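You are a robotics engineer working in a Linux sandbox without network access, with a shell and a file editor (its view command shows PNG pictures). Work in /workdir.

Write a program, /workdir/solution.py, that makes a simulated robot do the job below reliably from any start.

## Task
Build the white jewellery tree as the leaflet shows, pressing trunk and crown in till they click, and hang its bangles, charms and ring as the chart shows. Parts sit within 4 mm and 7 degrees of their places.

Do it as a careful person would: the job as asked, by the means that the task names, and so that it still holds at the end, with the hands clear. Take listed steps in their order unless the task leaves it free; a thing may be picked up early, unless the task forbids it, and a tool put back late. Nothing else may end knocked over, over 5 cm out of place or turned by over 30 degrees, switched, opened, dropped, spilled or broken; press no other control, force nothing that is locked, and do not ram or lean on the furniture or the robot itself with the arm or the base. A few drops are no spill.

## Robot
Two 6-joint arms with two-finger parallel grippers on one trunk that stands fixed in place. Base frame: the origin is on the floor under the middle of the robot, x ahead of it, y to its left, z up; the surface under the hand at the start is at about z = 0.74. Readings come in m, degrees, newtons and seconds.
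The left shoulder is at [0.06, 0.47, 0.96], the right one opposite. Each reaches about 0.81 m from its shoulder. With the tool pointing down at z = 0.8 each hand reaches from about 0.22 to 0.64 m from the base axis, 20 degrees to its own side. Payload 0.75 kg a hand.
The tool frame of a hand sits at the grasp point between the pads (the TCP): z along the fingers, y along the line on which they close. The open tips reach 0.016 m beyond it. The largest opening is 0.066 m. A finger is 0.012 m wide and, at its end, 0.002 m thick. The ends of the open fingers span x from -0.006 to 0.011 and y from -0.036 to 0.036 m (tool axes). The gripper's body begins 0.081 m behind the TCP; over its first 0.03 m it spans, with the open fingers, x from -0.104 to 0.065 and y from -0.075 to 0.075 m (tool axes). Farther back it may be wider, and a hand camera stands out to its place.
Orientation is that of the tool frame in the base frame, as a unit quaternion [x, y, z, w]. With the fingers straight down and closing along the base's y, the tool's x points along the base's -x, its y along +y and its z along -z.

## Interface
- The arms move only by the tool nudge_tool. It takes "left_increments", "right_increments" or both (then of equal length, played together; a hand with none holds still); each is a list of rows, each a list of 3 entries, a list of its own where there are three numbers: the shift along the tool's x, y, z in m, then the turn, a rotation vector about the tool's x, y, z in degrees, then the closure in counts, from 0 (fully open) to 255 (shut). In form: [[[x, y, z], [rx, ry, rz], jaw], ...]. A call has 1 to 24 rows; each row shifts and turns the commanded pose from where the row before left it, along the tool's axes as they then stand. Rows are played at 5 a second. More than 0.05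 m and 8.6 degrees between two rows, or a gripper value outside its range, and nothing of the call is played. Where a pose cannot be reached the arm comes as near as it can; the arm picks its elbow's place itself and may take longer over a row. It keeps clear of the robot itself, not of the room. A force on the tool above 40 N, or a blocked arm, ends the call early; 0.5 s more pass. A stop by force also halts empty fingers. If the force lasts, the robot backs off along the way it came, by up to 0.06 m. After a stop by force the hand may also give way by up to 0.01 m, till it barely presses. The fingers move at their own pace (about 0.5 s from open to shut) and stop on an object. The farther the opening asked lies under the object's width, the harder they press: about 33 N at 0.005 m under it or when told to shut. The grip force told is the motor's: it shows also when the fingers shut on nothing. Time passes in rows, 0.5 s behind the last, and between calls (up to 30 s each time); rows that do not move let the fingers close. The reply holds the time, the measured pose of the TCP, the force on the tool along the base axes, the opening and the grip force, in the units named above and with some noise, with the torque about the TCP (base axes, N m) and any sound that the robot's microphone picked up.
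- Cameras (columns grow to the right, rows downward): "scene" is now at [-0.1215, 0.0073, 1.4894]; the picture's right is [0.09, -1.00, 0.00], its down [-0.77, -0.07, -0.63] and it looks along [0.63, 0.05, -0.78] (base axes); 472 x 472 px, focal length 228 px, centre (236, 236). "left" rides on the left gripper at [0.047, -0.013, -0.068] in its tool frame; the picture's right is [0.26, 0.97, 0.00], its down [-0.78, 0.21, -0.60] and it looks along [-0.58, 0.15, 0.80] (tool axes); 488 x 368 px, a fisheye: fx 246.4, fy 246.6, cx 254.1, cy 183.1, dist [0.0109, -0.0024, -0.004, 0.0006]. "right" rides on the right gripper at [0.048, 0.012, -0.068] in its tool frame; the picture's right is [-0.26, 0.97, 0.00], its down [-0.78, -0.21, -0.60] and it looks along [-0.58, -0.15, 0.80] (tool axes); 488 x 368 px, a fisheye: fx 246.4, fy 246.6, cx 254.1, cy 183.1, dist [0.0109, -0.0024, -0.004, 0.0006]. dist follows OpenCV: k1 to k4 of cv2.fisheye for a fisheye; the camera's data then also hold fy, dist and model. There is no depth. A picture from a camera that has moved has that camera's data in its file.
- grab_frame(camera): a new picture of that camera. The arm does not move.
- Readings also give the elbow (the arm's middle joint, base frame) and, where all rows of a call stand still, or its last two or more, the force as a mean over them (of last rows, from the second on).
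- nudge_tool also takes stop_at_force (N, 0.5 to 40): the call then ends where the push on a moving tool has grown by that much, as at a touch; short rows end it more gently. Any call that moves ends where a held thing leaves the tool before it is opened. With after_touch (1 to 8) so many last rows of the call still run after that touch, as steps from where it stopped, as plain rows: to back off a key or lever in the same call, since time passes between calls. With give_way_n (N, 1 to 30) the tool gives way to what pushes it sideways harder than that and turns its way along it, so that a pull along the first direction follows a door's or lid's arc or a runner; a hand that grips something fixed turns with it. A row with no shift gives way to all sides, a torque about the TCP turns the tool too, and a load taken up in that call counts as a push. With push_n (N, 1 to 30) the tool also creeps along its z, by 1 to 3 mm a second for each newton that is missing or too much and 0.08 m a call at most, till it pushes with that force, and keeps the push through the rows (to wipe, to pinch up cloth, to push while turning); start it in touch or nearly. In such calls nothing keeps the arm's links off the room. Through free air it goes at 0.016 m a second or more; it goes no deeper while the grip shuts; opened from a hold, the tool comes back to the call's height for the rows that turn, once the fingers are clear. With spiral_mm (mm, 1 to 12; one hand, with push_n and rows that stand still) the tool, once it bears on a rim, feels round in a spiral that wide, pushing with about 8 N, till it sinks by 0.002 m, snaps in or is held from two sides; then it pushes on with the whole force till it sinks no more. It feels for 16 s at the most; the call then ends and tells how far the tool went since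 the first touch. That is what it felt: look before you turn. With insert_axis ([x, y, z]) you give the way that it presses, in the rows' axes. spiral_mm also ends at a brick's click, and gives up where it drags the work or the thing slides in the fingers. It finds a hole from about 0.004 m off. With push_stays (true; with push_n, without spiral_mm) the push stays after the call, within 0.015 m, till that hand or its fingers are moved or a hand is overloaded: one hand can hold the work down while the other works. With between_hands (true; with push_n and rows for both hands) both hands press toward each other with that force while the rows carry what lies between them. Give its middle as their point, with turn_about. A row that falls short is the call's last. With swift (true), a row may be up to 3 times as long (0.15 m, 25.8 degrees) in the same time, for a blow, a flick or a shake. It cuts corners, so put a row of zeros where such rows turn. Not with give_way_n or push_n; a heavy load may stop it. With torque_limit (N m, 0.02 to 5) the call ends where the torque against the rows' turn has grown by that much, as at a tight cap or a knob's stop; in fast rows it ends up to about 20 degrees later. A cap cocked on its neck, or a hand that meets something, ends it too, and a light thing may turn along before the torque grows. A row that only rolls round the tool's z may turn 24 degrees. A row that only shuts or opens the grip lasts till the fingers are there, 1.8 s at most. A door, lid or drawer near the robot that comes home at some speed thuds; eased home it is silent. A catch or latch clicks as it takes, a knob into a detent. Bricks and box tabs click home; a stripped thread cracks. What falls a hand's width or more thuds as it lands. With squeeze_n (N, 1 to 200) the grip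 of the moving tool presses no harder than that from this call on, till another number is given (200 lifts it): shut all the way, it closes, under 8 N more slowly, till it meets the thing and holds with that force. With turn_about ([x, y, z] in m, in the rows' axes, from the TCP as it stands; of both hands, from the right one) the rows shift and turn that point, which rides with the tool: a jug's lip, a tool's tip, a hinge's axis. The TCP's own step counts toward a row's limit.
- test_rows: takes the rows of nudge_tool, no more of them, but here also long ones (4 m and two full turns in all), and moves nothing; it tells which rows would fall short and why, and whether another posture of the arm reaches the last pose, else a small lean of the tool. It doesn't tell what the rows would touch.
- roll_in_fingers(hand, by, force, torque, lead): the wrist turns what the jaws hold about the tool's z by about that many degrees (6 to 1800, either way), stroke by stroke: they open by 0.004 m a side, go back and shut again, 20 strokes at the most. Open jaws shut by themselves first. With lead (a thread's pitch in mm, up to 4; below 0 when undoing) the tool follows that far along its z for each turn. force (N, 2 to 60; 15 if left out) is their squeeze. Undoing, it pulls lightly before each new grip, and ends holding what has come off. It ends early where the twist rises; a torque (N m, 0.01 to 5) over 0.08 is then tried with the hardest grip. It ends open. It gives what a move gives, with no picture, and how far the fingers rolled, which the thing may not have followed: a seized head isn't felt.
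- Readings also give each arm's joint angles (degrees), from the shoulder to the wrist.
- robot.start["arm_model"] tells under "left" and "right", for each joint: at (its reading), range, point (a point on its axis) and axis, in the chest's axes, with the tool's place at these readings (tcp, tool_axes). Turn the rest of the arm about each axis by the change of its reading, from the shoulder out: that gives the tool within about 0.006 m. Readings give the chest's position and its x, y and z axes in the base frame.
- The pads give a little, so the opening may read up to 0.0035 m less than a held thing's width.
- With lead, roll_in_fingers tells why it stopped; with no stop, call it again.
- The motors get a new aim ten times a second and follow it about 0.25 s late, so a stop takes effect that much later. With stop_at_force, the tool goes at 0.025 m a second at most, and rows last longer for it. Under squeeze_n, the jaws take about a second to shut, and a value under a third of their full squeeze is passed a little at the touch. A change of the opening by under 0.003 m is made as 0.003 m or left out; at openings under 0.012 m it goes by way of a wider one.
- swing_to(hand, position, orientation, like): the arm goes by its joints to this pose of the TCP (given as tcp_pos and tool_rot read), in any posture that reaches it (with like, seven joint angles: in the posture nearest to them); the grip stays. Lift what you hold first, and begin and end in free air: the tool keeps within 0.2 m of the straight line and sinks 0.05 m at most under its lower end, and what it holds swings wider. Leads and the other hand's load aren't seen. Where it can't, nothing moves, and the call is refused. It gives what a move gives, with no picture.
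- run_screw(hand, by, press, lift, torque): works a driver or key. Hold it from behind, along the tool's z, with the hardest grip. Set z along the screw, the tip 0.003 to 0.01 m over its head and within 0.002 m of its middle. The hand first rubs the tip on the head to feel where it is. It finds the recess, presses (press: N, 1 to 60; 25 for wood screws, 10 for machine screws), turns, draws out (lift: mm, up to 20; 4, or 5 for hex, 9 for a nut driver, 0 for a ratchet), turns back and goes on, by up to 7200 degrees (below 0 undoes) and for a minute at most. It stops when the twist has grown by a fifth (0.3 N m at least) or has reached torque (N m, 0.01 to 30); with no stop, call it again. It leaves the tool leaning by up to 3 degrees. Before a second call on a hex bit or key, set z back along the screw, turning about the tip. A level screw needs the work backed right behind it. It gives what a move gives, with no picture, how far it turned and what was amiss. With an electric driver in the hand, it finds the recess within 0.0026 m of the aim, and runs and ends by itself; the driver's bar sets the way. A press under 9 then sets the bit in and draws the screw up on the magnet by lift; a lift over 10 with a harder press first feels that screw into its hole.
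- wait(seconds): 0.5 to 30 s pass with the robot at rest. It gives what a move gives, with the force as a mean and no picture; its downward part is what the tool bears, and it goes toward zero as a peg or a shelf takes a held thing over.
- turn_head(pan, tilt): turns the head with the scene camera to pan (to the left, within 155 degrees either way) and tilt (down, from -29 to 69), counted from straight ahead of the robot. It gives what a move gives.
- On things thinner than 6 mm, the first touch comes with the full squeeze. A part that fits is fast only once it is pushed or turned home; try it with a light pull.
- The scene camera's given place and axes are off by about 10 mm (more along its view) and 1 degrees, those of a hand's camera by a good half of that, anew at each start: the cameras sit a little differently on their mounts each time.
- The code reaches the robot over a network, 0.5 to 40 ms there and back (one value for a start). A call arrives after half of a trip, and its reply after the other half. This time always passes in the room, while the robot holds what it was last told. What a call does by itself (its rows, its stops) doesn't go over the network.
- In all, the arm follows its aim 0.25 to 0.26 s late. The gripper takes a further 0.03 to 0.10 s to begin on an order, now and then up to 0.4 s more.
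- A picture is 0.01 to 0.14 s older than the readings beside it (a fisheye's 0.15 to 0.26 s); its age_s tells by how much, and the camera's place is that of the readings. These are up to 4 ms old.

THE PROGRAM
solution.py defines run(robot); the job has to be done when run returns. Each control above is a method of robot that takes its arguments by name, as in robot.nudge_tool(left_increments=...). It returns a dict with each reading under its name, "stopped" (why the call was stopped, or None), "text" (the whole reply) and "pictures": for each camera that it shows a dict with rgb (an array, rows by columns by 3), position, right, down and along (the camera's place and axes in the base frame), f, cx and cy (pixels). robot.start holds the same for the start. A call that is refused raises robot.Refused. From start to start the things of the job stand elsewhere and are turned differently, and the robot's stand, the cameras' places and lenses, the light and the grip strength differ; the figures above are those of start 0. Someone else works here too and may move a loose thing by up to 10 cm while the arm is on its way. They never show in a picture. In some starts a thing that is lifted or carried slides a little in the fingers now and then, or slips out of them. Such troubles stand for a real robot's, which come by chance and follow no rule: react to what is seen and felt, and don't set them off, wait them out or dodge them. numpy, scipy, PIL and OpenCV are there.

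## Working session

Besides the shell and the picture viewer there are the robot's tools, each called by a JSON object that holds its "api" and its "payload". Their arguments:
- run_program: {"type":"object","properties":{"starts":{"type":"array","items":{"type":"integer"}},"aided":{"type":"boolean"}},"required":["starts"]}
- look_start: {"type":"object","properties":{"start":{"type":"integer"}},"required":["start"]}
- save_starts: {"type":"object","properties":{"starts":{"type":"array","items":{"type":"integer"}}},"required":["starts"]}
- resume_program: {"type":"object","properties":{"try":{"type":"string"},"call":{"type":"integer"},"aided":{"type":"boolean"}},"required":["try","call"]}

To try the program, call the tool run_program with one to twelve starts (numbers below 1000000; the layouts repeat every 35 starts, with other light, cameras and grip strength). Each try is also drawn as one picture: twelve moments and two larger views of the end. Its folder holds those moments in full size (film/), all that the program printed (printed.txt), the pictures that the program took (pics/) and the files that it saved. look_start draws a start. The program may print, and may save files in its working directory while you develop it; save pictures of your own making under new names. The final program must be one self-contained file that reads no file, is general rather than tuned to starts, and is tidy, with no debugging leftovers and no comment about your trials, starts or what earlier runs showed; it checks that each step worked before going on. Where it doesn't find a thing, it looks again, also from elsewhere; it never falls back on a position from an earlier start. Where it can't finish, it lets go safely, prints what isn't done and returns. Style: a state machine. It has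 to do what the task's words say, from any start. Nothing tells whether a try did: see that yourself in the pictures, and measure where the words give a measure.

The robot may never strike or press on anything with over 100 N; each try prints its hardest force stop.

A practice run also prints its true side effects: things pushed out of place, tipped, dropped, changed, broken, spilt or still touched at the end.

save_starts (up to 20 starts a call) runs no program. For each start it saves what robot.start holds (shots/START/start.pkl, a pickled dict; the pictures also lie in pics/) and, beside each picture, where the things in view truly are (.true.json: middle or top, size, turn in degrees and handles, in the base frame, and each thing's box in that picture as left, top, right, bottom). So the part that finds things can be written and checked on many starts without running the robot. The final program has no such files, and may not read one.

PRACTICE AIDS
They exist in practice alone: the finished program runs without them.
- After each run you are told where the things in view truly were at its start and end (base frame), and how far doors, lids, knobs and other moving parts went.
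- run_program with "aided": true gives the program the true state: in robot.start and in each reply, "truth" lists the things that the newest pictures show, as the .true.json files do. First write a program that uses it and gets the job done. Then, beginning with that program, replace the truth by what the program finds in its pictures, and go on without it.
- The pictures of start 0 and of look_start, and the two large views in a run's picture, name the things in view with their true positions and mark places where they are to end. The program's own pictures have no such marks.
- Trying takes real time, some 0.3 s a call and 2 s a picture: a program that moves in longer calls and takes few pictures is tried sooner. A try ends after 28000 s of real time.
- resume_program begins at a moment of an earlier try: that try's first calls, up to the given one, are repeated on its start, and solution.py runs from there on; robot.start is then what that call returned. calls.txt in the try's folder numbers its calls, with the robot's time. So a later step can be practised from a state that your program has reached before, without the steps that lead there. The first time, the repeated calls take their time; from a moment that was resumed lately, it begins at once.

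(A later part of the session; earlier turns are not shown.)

{"api": "run_program", "payload": {"starts": [35,37,40,44,46,47,49,50,54,57]}}

```text
start 35: the program ran to its end; ended at 1993 s after 1311 calls; force stops 0; side effects: none; picture: runs/023_start35/film.png
truly, at the start (base frame, m): long bough middle [0.291, 0.331, 0.789], turned 90.0 degrees; purple resin bangle middle [0.525, -0.165, 0.783], turned 0.0 degrees; long bough middle [0.338, 0.331, 0.789], turned 90.0 degrees; teal resin bangle middle [0.525, -0.217, 0.783], turned 0.0 degrees; medium bough middle [0.385, 0.322, 0.789], turned 90.0 degrees; red resin bangle middle [0.525, -0.269, 0.783], turned 0.0 degrees; medium bough middle [0.432, 0.322, 0.789], turned 90.0 degrees; yellow resin bangle middle [0.433, -0.165, 0.783], turned 0.0 degrees; short bough middle [0.478, 0.313, 0.79], turned 90.0 degrees; blue resin bangle middle [0.433, -0.217, 0.783], turned 0.0 degrees; short bough middle [0.525, 0.313, 0.79], turned 90.0 degrees; orange resin bangle middle [0.433, -0.269, 0.783], turned 0.0 degrees; heart hoop charm middle [0.343, -0.25, 0.781], turned 0.0 degrees; square hoop charm middle [0.343, -0.295, 0.781], turned 0.0 degrees; ring spur middle [0.356, -0.014, 0.781], turned 59.0 degrees; green resin ring middle [0.453, -0.118, 0.756], turned 67.0 degrees
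truly, at the end (base frame, m): long bough middle [0.502, -0.045, 0.869], turned -66.0 degrees; purple resin bangle middle [0.508, -0.057, 0.844], turned 25.0 degrees; long bough middle [0.419, 0.145, 0.869], turned 114.0 degrees; teal resin bangle middle [0.412, 0.158, 0.844], turned 39.0 degrees; medium bough middle [0.418, -0.035, 0.945], turned -116.0 degrees; red resin bangle middle [0.417, -0.039, 0.92], turned -26.0 degrees; medium bough middle [0.503, 0.134, 0.945], turned 64.0 degrees; yellow resin bangle middle [0.504, 0.14, 0.919], turned 0.0 degrees; short bough middle [0.492, -0.029, 1.005], turned -68.0 degrees; blue resin bangle middle [0.491, -0.026, 0.981], turned 19.0 degrees; short bough middle [0.428, 0.129, 1.005], turned 112.0 degrees; orange resin bangle middle [0.428, 0.128, 0.98], turned 23.0 degrees; heart hoop charm middle [0.436, 0.009, 1.035], turned -30.0 degrees; square hoop charm middle [0.485, 0.091, 1.035], turned -33.0 degrees; ring spur middle [0.406, 0.05, 0.788], turned 90.0 degrees; green resin ring middle [0.406, 0.052, 0.785], turned 54.0 degrees
hand_over: the green ring is not seen in the hand
inspect: the green ring is not seen in the hand
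inspect: the green ring is not seen in the hand
inspect: the green ring is not seen in the hand
The tree is built and hung.

start 37: the program ran to its end; ended at 2707 s after 2063 calls; force stops 4, the hardest at 42 N; side effects: none; picture: runs/023_start37/film.png
truly, at the start (base frame, m): long bough middle [0.391, 0.281, 0.789], turned 90.0 degrees; purple resin bangle middle [0.625, -0.215, 0.783], turned 0.0 degrees; long bough middle [0.438, 0.281, 0.789], turned 90.0 degrees; teal resin bangle middle [0.625, -0.267, 0.783], turned 0.0 degrees; medium bough middle [0.485, 0.272, 0.789], turned 90.0 degrees; red resin bangle middle [0.625, -0.319, 0.783], turned 0.0 degrees; medium bough middle [0.532, 0.272, 0.789], turned 90.0 degrees; yellow resin bangle middle [0.533, -0.215, 0.783], turned 0.0 degrees; short bough middle [0.578, 0.263, 0.79], turned 90.0 degrees; blue resin bangle middle [0.533, -0.267, 0.783], turned 0.0 degrees; short bough middle [0.625, 0.263, 0.79], turned 90.0 degrees; orange resin bangle middle [0.533, -0.319, 0.783], turned 0.0 degrees; heart hoop charm middle [0.443, -0.3, 0.781], turned 0.0 degrees; square hoop charm middle [0.443, -0.345, 0.781], turned 0.0 degrees; ring spur middle [0.649, -0.073, 0.781], turned 179.0 degrees; green resin ring middle [0.51, -0.13, 0.756], turned -7.0 degrees
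truly, at the end (base frame, m): long bough middle [0.624, -0.135, 0.869], turned -71.0 degrees; purple resin bangle middle [0.63, -0.147, 0.843], turned 18.0 degrees; long bough middle [0.559, 0.062, 0.869], turned 109.0 degrees; teal resin bangle middle [0.554, 0.075, 0.844], turned 17.0 degrees; medium bough middle [0.541, -0.116, 0.945], turned -122.0 degrees; red resin bangle middle [0.539, -0.122, 0.919], turned -33.0 degrees; medium bough middle [0.643, 0.044, 0.945], turned 58.0 degrees; yellow resin bangle middle [0.644, 0.049, 0.92], turned -34.0 degrees; short bough middle [0.615, -0.118, 1.005], turned -74.0 degrees; blue resin bangle middle [0.615, -0.117, 0.98], turned 16.0 degrees; short bough middle [0.569, 0.046, 1.005], turned 106.0 degrees; orange resin bangle middle [0.57, 0.044, 0.98], turned 15.0 degrees; heart hoop charm middle [0.562, -0.075, 1.035], turned -37.0 degrees; square hoop charm middle [0.622, 0.003, 1.035], turned 143.0 degrees; ring spur middle [0.537, -0.032, 0.788], turned -95.0 degrees; green resin ring middle [0.538, -0.031, 0.785], turned -18.0 degrees
press: stopped in row 2 (right hand): the force on the tool passed its limit at 40 N (the readings are from after the stop); the commanded pose is now the measured one
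press: stopped in row 2 (right hand): the force on the tool passed its limit at 40 N (the readings are from after the stop); the commanded pose is now the measured one
press: stopped in row 2 (right hand): the force on the tool passed its limit at 40 N (the readings are from after the stop); the commanded pose is now the measured one
press: stopped in row 2 (right hand): the force on the tool passed its limit at 42 N (the readings are from after the stop); the commanded pose is now the measured one
release: the right arm is held up
draw: the right arm is held up
insert: the spur does not go in
insert: the spur does not go in
insert: the spur does not go in
bring: a move of the left arm was refused: it found no way there; nothing moved
The tree is built and hung.

start 40: the program ran to its end; ended at 2229 s after 1593 calls; force stops 0; side effects: none; picture: runs/023_start40/film.png
truly, at the start (base frame, m): long bough middle [0.391, 0.331, 0.789], turned 90.0 degrees; purple resin bangle middle [0.625, -0.165, 0.783], turned 0.0 degrees; long bough middle [0.438, 0.331, 0.789], turned 90.0 degrees; teal resin bangle middle [0.625, -0.217, 0.783], turned 0.0 degrees; medium bough middle [0.485, 0.322, 0.789], turned 90.0 degrees; red resin bangle middle [0.625, -0.269, 0.783], turned 0.0 degrees; medium bough middle [0.532, 0.322, 0.789], turned 90.0 degrees; yellow resin bangle middle [0.533, -0.165, 0.783], turned 0.0 degrees; short bough middle [0.578, 0.313, 0.79], turned 90.0 degrees; blue resin bangle middle [0.533, -0.217, 0.783], turned 0.0 degrees; short bough middle [0.625, 0.313, 0.79], turned 90.0 degrees; orange resin bangle middle [0.533, -0.269, 0.783], turned 0.0 degrees; heart hoop charm middle [0.443, -0.25, 0.781], turned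 0.0 degrees; square hoop charm middle [0.443, -0.295, 0.781], turned 0.0 degrees; ring spur middle [0.633, 0.145, 0.781], turned 105.0 degrees; green resin ring middle [0.609, -0.129, 0.756], turned 132.0 degrees
truly, at the end (base frame, m): long bough middle [0.61, -0.056, 0.869], turned -71.0 degrees; purple resin bangle middle [0.616, -0.069, 0.844], turned 20.0 degrees; long bough middle [0.543, 0.141, 0.869], turned 109.0 degrees; teal resin bangle middle [0.537, 0.152, 0.844], turned -156.0 degrees; medium bough middle [0.527, -0.038, 0.945], turned -121.0 degrees; red resin bangle middle [0.524, -0.044, 0.92], turned -16.0 degrees; medium bough middle [0.626, 0.123, 0.945], turned 59.0 degrees; yellow resin bangle middle [0.627, 0.127, 0.92], turned 127.0 degrees; short bough middle [0.602, -0.039, 1.006], turned -72.0 degrees; blue resin bangle middle [0.601, -0.036, 0.981], turned 18.0 degrees; short bough middle [0.551, 0.123, 1.005], turned 108.0 degrees; orange resin bangle middle [0.551, 0.121, 0.98], turned -153.0 degrees; heart hoop charm middle [0.548, 0.003, 1.035], turned -35.0 degrees; square hoop charm middle [0.605, 0.083, 1.035], turned -37.0 degrees; ring spur middle [0.522, 0.047, 0.788], turned 176.0 degrees; green resin ring middle [0.52, 0.046, 0.785], turned 169.0 degrees
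release: the right arm is held up
draw: the right arm is held up
verify: the short right bough does not sit in its place
The tree is built and hung.

start 44: the program ran to its end; ended at 1894 s after 1326 calls; force stops 0; side effects: none; picture: runs/023_start44/film.png
truly, at the start (base frame, m): long bough middle [0.341, 0.281, 0.789], turned 90.0 degrees; purple resin bangle middle [0.575, -0.215, 0.783], turned 0.0 degrees; long bough middle [0.388, 0.281, 0.789], turned 90.0 degrees; teal resin bangle middle [0.575, -0.267, 0.783], turned 0.0 degrees; medium bough middle [0.435, 0.272, 0.789], turned 90.0 degrees; red resin bangle middle [0.575, -0.319, 0.783], turned 0.0 degrees; medium bough middle [0.482, 0.272, 0.789], turned 90.0 degrees; yellow resin bangle middle [0.483, -0.215, 0.783], turned 0.0 degrees; short bough middle [0.528, 0.263, 0.79], turned 90.0 degrees; blue resin bangle middle [0.483, -0.267, 0.783], turned 0.0 degrees; short bough middle [0.575, 0.263, 0.79], turned 90.0 degrees; orange resin bangle middle [0.483, -0.319, 0.783], turned 0.0 degrees; heart hoop charm middle [0.393, -0.3, 0.781], turned 0.0 degrees; square hoop charm middle [0.393, -0.345, 0.781], turned 0.0 degrees; ring spur middle [0.614, 0.095, 0.77], turned 90.0 degrees; green resin ring middle [0.335, -0.457, 0.745], turned -153.0 degrees
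truly, at the end (base frame, m): long bough middle [0.549, -0.098, 0.869], turned -67.0 degrees; purple resin bangle middle [0.556, -0.111, 0.844], turned 21.0 degrees; long bough middle [0.471, 0.094, 0.869], turned 113.0 degrees; teal resin bangle middle [0.464, 0.106, 0.844], turned 21.0 degrees; medium bough middle [0.465, -0.085, 0.945], turned -118.0 degrees; red resin bangle middle [0.464, -0.089, 0.92], turned -26.0 degrees; medium bough middle [0.555, 0.081, 0.945], turned 62.0 degrees; yellow resin bangle middle [0.556, 0.086, 0.919], turned 16.0 degrees; short bough middle [0.54, -0.081, 1.005], turned -69.0 degrees; blue resin bangle middle [0.54, -0.08, 0.98], turned 22.0 degrees; short bough middle [0.479, 0.077, 1.005], turned 111.0 degrees; orange resin bangle middle [0.48, 0.077, 0.98], turned 24.0 degrees; heart hoop charm middle [0.484, -0.043, 1.035], turned -18.0 degrees; square hoop charm middle [0.535, 0.038, 1.035], turned 148.0 degrees; ring spur middle [0.455, -0.001, 0.788], turned -180.0 degrees; green resin ring middle [0.455, 0.0, 0.785], turned 55.0 degrees
The tree is built and hung.

start 46: the program ran to its end; ended at 2115 s after 1547 calls; force stops 0; side effects: none; picture: runs/023_start46/film.png
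truly, at the start (base frame, m): long bough middle [0.391, 0.281, 0.789], turned 90.0 degrees; purple resin bangle middle [0.625, -0.215, 0.783], turned 0.0 degrees; long bough middle [0.438, 0.281, 0.789], turned 90.0 degrees; teal resin bangle middle [0.625, -0.267, 0.783], turned 0.0 degrees; medium bough middle [0.485, 0.272, 0.789], turned 90.0 degrees; red resin bangle middle [0.625, -0.319, 0.783], turned 0.0 degrees; medium bough middle [0.532, 0.272, 0.789], turned 90.0 degrees; yellow resin bangle middle [0.533, -0.215, 0.783], turned 0.0 degrees; short bough middle [0.578, 0.263, 0.79], turned 90.0 degrees; blue resin bangle middle [0.533, -0.267, 0.783], turned 0.0 degrees; short bough middle [0.625, 0.263, 0.79], turned 90.0 degrees; orange resin bangle middle [0.533, -0.319, 0.783], turned 0.0 degrees; heart hoop charm middle [0.443, -0.3, 0.781], turned 0.0 degrees; square hoop charm middle [0.443, -0.345, 0.781], turned 0.0 degrees; ring spur middle [0.445, 0.099, 0.781], turned -64.0 degrees; long trunk piece middle [0.39, 0.13, 0.804], turned -90.0 degrees
truly, at the end (base frame, m): long bough middle [0.603, -0.114, 0.869], turned -74.0 degrees; purple resin bangle middle [0.608, -0.125, 0.844], turned 18.0 degrees; long bough middle [0.548, 0.086, 0.869], turned 106.0 degrees; teal resin bangle middle [0.543, 0.1, 0.843], turned 30.0 degrees; medium bough middle [0.522, -0.092, 0.945], turned -124.0 degrees; red resin bangle middle [0.521, -0.096, 0.92], turned -32.0 degrees; medium bough middle [0.629, 0.064, 0.945], turned 56.0 degrees; yellow resin bangle middle [0.631, 0.068, 0.92], turned 125.0 degrees; short bough middle [0.597, -0.096, 1.005], turned -76.0 degrees; blue resin bangle middle [0.596, -0.094, 0.98], turned 14.0 degrees;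 short bough middle [0.555, 0.069, 1.005], turned 104.0 degrees; orange resin bangle middle [0.555, 0.066, 0.98], turned 27.0 degrees; heart hoop charm middle [0.545, -0.052, 1.035], turned -40.0 degrees; square hoop charm middle [0.607, 0.024, 1.035], turned 156.0 degrees; ring spur middle [0.521, -0.006, 0.788], turned -7.0 degrees; green resin ring middle [0.521, -0.006, 0.785], turned -5.0 degrees
release: the right arm is held up
set_down: the short right bough had to be put down
insert: the short left bough does not go in
pick: the fingers have missed the square charm
The tree is built and hung.

start 47: the program ran to its end; ended at 2308 s after 1710 calls; force stops 0; side effects: none; picture: runs/023_start47/film.png
truly, at the start (base frame, m): long bough middle [0.291, 0.181, 0.789], turned 90.0 degrees; purple resin bangle middle [0.525, -0.315, 0.783], turned 0.0 degrees; long bough middle [0.338, 0.181, 0.789], turned 90.0 degrees; teal resin bangle middle [0.525, -0.367, 0.783], turned 0.0 degrees; medium bough middle [0.385, 0.172, 0.789], turned 90.0 degrees; red resin bangle middle [0.525, -0.419, 0.783], turned 0.0 degrees; medium bough middle [0.432, 0.172, 0.789], turned 90.0 degrees; yellow resin bangle middle [0.433, -0.315, 0.783], turned 0.0 degrees; short bough middle [0.478, 0.163, 0.79], turned 90.0 degrees; blue resin bangle middle [0.433, -0.367, 0.783], turned 0.0 degrees; short bough middle [0.525, 0.163, 0.79], turned 90.0 degrees; orange resin bangle middle [0.433, -0.419, 0.783], turned 0.0 degrees; heart hoop charm middle [0.343, -0.4, 0.781], turned 0.0 degrees; square hoop charm middle [0.343, -0.445, 0.781], turned 0.0 degrees; ring spur middle [0.54, -0.001, 0.781], turned 171.0 degrees; long trunk piece middle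 [0.363, 0.06, 0.768], turned -5.0 degrees
truly, at the end (base frame, m): long bough middle [0.504, -0.194, 0.869], turned -65.0 degrees; purple resin bangle middle [0.511, -0.207, 0.844], turned 41.0 degrees; long bough middle [0.419, -0.005, 0.869], turned 115.0 degrees; teal resin bangle middle [0.412, 0.006, 0.844], turned 21.0 degrees; medium bough middle [0.421, -0.185, 0.945], turned -115.0 degrees; red resin bangle middle [0.42, -0.189, 0.92], turned -25.0 degrees; medium bough middle [0.503, -0.014, 0.945], turned 65.0 degrees; yellow resin bangle middle [0.503, -0.009, 0.919], turned 5.0 degrees; short bough middle [0.496, -0.178, 1.005], turned -66.0 degrees; blue resin bangle middle [0.495, -0.176, 0.98], turned 23.0 degrees; short bough middle [0.427, -0.022, 1.005], turned 114.0 degrees; orange resin bangle middle [0.428, -0.023, 0.98], turned 22.0 degrees; heart hoop charm middle [0.438, -0.142, 1.035], turned 148.0 degrees; square hoop charm middle [0.486, -0.056, 1.035], turned 151.0 degrees; ring spur middle [0.407, -0.1, 0.788], turned 1.0 degrees; green resin ring middle [0.408, -0.1, 0.785], turned 69.0 degrees
insert: the long left bough does not go in
insert: the long left bough does not go in
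insert: the medium right bough does not go in
insert: the medium right bough does not go in
insert: the medium right bough does not go in
verify: the medium right bough does not sit in its place
pick: the green ring is not where it was
The tree is built and hung.

start 49: the program ran to its end; ended at 2793 s after 1693 calls; force stops 0; side effects: none; picture: runs/023_start49/film.png
truly, at the start (base frame, m): long bough middle [0.341, 0.281, 0.789], turned 90.0 degrees; purple resin bangle middle [0.575, -0.215, 0.783], turned 0.0 degrees; long bough middle [0.388, 0.281, 0.789], turned 90.0 degrees; teal resin bangle middle [0.575, -0.267, 0.783], turned 0.0 degrees; medium bough middle [0.435, 0.272, 0.789], turned 90.0 degrees; red resin bangle middle [0.575, -0.319, 0.783], turned 0.0 degrees; medium bough middle [0.482, 0.272, 0.789], turned 90.0 degrees; yellow resin bangle middle [0.483, -0.215, 0.783], turned 0.0 degrees; short bough middle [0.528, 0.263, 0.79], turned 90.0 degrees; blue resin bangle middle [0.483, -0.267, 0.783], turned 0.0 degrees; short bough middle [0.575, 0.263, 0.79], turned 90.0 degrees; orange resin bangle middle [0.483, -0.319, 0.783], turned 0.0 degrees; heart hoop charm middle [0.393, -0.3, 0.781], turned 0.0 degrees; square hoop charm middle [0.393, -0.345, 0.781], turned 0.0 degrees; ring spur middle [0.61, 0.05, 0.781], turned 138.0 degrees; green resin ring middle [0.513, -0.165, 0.756], turned -174.0 degrees
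truly, at the end (base frame, m): long bough middle [0.542, -0.099, 0.869], turned -67.0 degrees; purple resin bangle middle [0.549, -0.112, 0.844], turned 22.0 degrees; long bough middle [0.464, 0.093, 0.869], turned 113.0 degrees; teal resin bangle middle [0.458, 0.105, 0.844], turned 21.0 degrees; medium bough middle [0.459, -0.087, 0.945], turned -117.0 degrees; red resin bangle middle [0.46, -0.088, 0.92], turned -22.0 degrees; medium bough middle [0.548, 0.081, 0.945], turned 63.0 degrees; yellow resin bangle middle [0.55, 0.086, 0.92], turned -39.0 degrees; short bough middle [0.534, -0.082, 1.005], turned -69.0 degrees; blue resin bangle middle [0.533, -0.08, 0.98], turned 24.0 degrees; short bough middle [0.473, 0.076, 1.005], turned 111.0 degrees; orange resin bangle middle [0.473, 0.075, 0.98], turned 19.0 degrees; heart hoop charm middle [0.527, -0.154, 0.753], turned 45.0 degrees; square hoop charm middle [0.529, 0.038, 1.035], turned 147.0 degrees; ring spur middle [0.449, -0.002, 0.788], turned -1.0 degrees; green resin ring middle [0.449, -0.004, 0.785], turned -70.0 degrees
insert: the right arm is held up
recover: the crown does not come out
pick: the green ring is not where it was
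pick: the short left bough is not where it was
hand_over: the fingers have missed the square charm
hand_over: the square charm is not where it was
hang: the heart charm is not seen in the hand
survey: the heart charm is nowhere to be seen

start 50: the program ran to its end; ended at 2083 s after 1566 calls; force stops 0; side effects: none; picture: runs/023_start50/film.png
truly, at the start (base frame, m): long bough middle [0.441, 0.231, 0.789], turned 90.0 degrees; purple resin bangle middle [0.675, -0.265, 0.783], turned 0.0 degrees; long bough middle [0.488, 0.231, 0.789], turned 90.0 degrees; teal resin bangle middle [0.675, -0.317, 0.783], turned 0.0 degrees; medium bough middle [0.535, 0.222, 0.789], turned 90.0 degrees; red resin bangle middle [0.675, -0.369, 0.783], turned 0.0 degrees; medium bough middle [0.582, 0.222, 0.789], turned 90.0 degrees; yellow resin bangle middle [0.583, -0.265, 0.783], turned 0.0 degrees; short bough middle [0.628, 0.213, 0.79], turned 90.0 degrees; blue resin bangle middle [0.583, -0.317, 0.783], turned 0.0 degrees; short bough middle [0.675, 0.213, 0.79], turned 90.0 degrees; orange resin bangle middle [0.583, -0.369, 0.783], turned 0.0 degrees; heart hoop charm middle [0.493, -0.35, 0.781], turned 0.0 degrees; square hoop charm middle [0.493, -0.395, 0.781], turned 0.0 degrees; ring spur middle [0.365, 0.095, 0.77], turned -85.0 degrees; green resin ring middle [0.366, -0.332, 0.745], turned 8.0 degrees
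truly, at the end (base frame, m): long bough middle [0.644, -0.149, 0.869], turned -68.0 degrees; purple resin bangle middle [0.65, -0.162, 0.844], turned 21.0 degrees; long bough middle [0.569, 0.044, 0.869], turned 112.0 degrees; teal resin bangle middle [0.563, 0.056, 0.843], turned 22.0 degrees; medium bough middle [0.561, -0.136, 0.945], turned -118.0 degrees; red resin bangle middle [0.56, -0.141, 0.92], turned -26.0 degrees; medium bough middle [0.652, 0.03, 0.945], turned 62.0 degrees; yellow resin bangle middle [0.653, 0.033, 0.92], turned 155.0 degrees; short bough middle [0.635, -0.133, 1.005], turned -70.0 degrees; blue resin bangle middle [0.635, -0.133, 0.98], turned 19.0 degrees; short bough middle [0.578, 0.027, 1.005], turned 110.0 degrees; orange resin bangle middle [0.578, 0.027, 0.98], turned 19.0 degrees; heart hoop charm middle [0.58, -0.092, 1.035], turned -34.0 degrees; square hoop charm middle [0.634, -0.012, 1.035], turned 143.0 degrees; ring spur middle [0.552, -0.051, 0.788], turned -95.0 degrees; green resin ring middle [0.552, -0.052, 0.785], turned -176.0 degrees
insert: the long right bough does not go in
insert: the long right bough does not go in
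insert: the long right bough does not go in
draw: the short right bough does not come out
pick: the fingers have missed the blue bangle
pick: the heart charm is not where it was
The tree is built and hung.

start 54: the program ran to its end; ended at 2667 s after 1858 calls; force stops 0; side effects: none; picture: runs/023_start54/film.png
truly, at the start (base frame, m): long bough middle [0.391, 0.231, 0.789], turned 90.0 degrees; purple resin bangle middle [0.625, -0.265, 0.783], turned 0.0 degrees; long bough middle [0.438, 0.231, 0.789], turned 90.0 degrees; teal resin bangle middle [0.625, -0.317, 0.783], turned 0.0 degrees; medium bough middle [0.485, 0.222, 0.789], turned 90.0 degrees; red resin bangle middle [0.625, -0.369, 0.783], turned 0.0 degrees; medium bough middle [0.532, 0.222, 0.789], turned 90.0 degrees; yellow resin bangle middle [0.533, -0.265, 0.783], turned 0.0 degrees; short bough middle [0.578, 0.213, 0.79], turned 90.0 degrees; blue resin bangle middle [0.533, -0.317, 0.783], turned 0.0 degrees; short bough middle [0.625, 0.213, 0.79], turned 90.0 degrees; orange resin bangle middle [0.533, -0.369, 0.783], turned 0.0 degrees; heart hoop charm middle [0.443, -0.35, 0.781], turned 0.0 degrees; square hoop charm middle [0.443, -0.395, 0.781], turned 0.0 degrees; ring spur middle [0.674, 0.221, 0.77], turned -156.0 degrees; green resin ring middle [0.313, -0.356, 0.745], turned 35.0 degrees
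truly, at the end (base frame, m): long bough middle [0.605, -0.149, 0.869], turned -66.0 degrees; purple resin bangle middle [0.612, -0.161, 0.844], turned 24.0 degrees; long bough middle [0.523, 0.042, 0.869], turned 114.0 degrees; teal resin bangle middle [0.516, 0.054, 0.844], turned 25.0 degrees; medium bough middle [0.522, -0.138, 0.945], turned -116.0 degrees; red resin bangle middle [0.521, -0.144, 0.92], turned -22.0 degrees; medium bough middle [0.606, 0.031, 0.945], turned 64.0 degrees; yellow resin bangle middle [0.607, 0.036, 0.92], turned -15.0 degrees; short bough middle [0.597, -0.132, 1.005], turned -68.0 degrees; blue resin bangle middle [0.596, -0.131, 0.98], turned 22.0 degrees; short bough middle [0.531, 0.025, 1.005], turned 112.0 degrees; orange resin bangle middle [0.531, 0.023, 0.98], turned 20.0 degrees; heart hoop charm middle [0.539, -0.096, 1.035], turned -15.0 degrees; square hoop charm middle [0.588, -0.012, 1.035], turned 144.0 degrees; ring spur middle [0.509, -0.053, 0.788], turned 179.0 degrees; green resin ring middle [0.51, -0.053, 0.785], turned 169.0 degrees
insert: the long left bough does not go in
insert: the medium right bough is not seen in the hand
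insert: the left arm is held up
hand_over: the right arm has fallen short
hand_over: the short left bough is not where it was
hand_over: the short left bough is not where it was
pick: the green ring is not where it was
bring: stopped in row 17 (right hand): the held thing left the tool; the commanded pose is now the measured one
The tree is built and hung.

start 57: the program ran to its end; ended at 2717 s after 1677 calls; force stops 0; side effects: none; picture: runs/023_start57/film.png
truly, at the start (base frame, m): long bough middle [0.391, 0.331, 0.789], turned 90.0 degrees; purple resin bangle middle [0.625, -0.165, 0.783], turned 0.0 degrees; long bough middle [0.438, 0.331, 0.789], turned 90.0 degrees; teal resin bangle middle [0.625, -0.217, 0.783], turned 0.0 degrees; medium bough middle [0.485, 0.322, 0.789], turned 90.0 degrees; red resin bangle middle [0.625, -0.269, 0.783], turned 0.0 degrees; medium bough middle [0.532, 0.322, 0.789], turned 90.0 degrees; yellow resin bangle middle [0.533, -0.165, 0.783], turned 0.0 degrees; short bough middle [0.578, 0.313, 0.79], turned 90.0 degrees; blue resin bangle middle [0.533, -0.217, 0.783], turned 0.0 degrees; short bough middle [0.625, 0.313, 0.79], turned 90.0 degrees; orange resin bangle middle [0.533, -0.269, 0.783], turned 0.0 degrees; ring spur middle [0.692, -0.081, 0.77], turned -1.0 degrees; green resin ring middle [0.347, -0.27, 0.756], turned 180.0 degrees; long trunk piece middle [0.39, 0.18, 0.804], turned -90.0 degrees; medium trunk piece middle [0.404, 0.082, 0.777], turned 30.0 degrees
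truly, at the end (base frame, m): long bough middle [0.591, -0.051, 0.869], turned -69.0 degrees; purple resin bangle middle [0.595, -0.058, 0.844], turned 36.0 degrees; long bough middle [0.519, 0.144, 0.869], turned 111.0 degrees; teal resin bangle middle [0.512, 0.156, 0.843], turned -152.0 degrees; medium bough middle [0.506, -0.035, 0.945], turned -120.0 degrees; red resin bangle middle [0.505, -0.039, 0.92], turned -30.0 degrees; medium bough middle [0.603, 0.128, 0.945], turned 60.0 degrees; yellow resin bangle middle [0.604, 0.133, 0.919], turned 132.0 degrees; short bough middle [0.583, -0.034, 1.005], turned -71.0 degrees; blue resin bangle middle [0.582, -0.032, 0.98], turned 20.0 degrees; short bough middle [0.527, 0.127, 1.005], turned 109.0 degrees; orange resin bangle middle [0.526, 0.129, 0.98], turned 20.0 degrees; heart hoop charm middle [0.611, -0.118, 0.753], turned 15.0 degrees; square hoop charm middle [0.582, 0.087, 1.035], turned 146.0 degrees; ring spur middle [0.5, 0.05, 0.788], turned 87.0 degrees; green resin ring middle [0.499, 0.048, 0.785], turned -131.0 degrees
bring: a move of the left arm was refused: it found no way there; nothing moved
bring: a move of the left arm was refused: it found no way there; nothing moved
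bring: a move of the left arm was refused: it found no way there; nothing moved
bring: a move of the left arm was refused: it found no way there; nothing moved
inspect: the heart charm is not seen in the hand
release: something has fallen
survey: the heart charm is nowhere to be seen
pick: no hand can take the heart charm
pick: no hand can take the heart charm
pick: no hand can take the heart charm
```

```bash
cd /workdir && ls && ls runs | tail -30 && df -h . | tail -1 && wc -l src/*.py
```

```text
exp
mk.py
pics
runs
shots
solution.py
src
start0
tmp
014_start16
014_start6
015_start13
015_start16
015_start6
018_start13
018_start16
019_start17
019_start18
019_start24
019_start27
019_start28
019_start4
019_start7
019_start8
020_start24
020_start28
021_start24
022_start38
022_start45
023_start35
023_start37
023_start40
023_start44
023_start46
023_start47
023_start49
023_start50
023_start54
023_start57
/dev/vda        252G   15G   67G  18% /
   397 src/arm.py
   246 src/find.py
   422 src/job.py
   205 src/kin.py
   403 src/parts.py
   244 src/plan.py
   197 src/scene.py
   272 src/shapes.py
   259 src/vision.py
  2645 total
```

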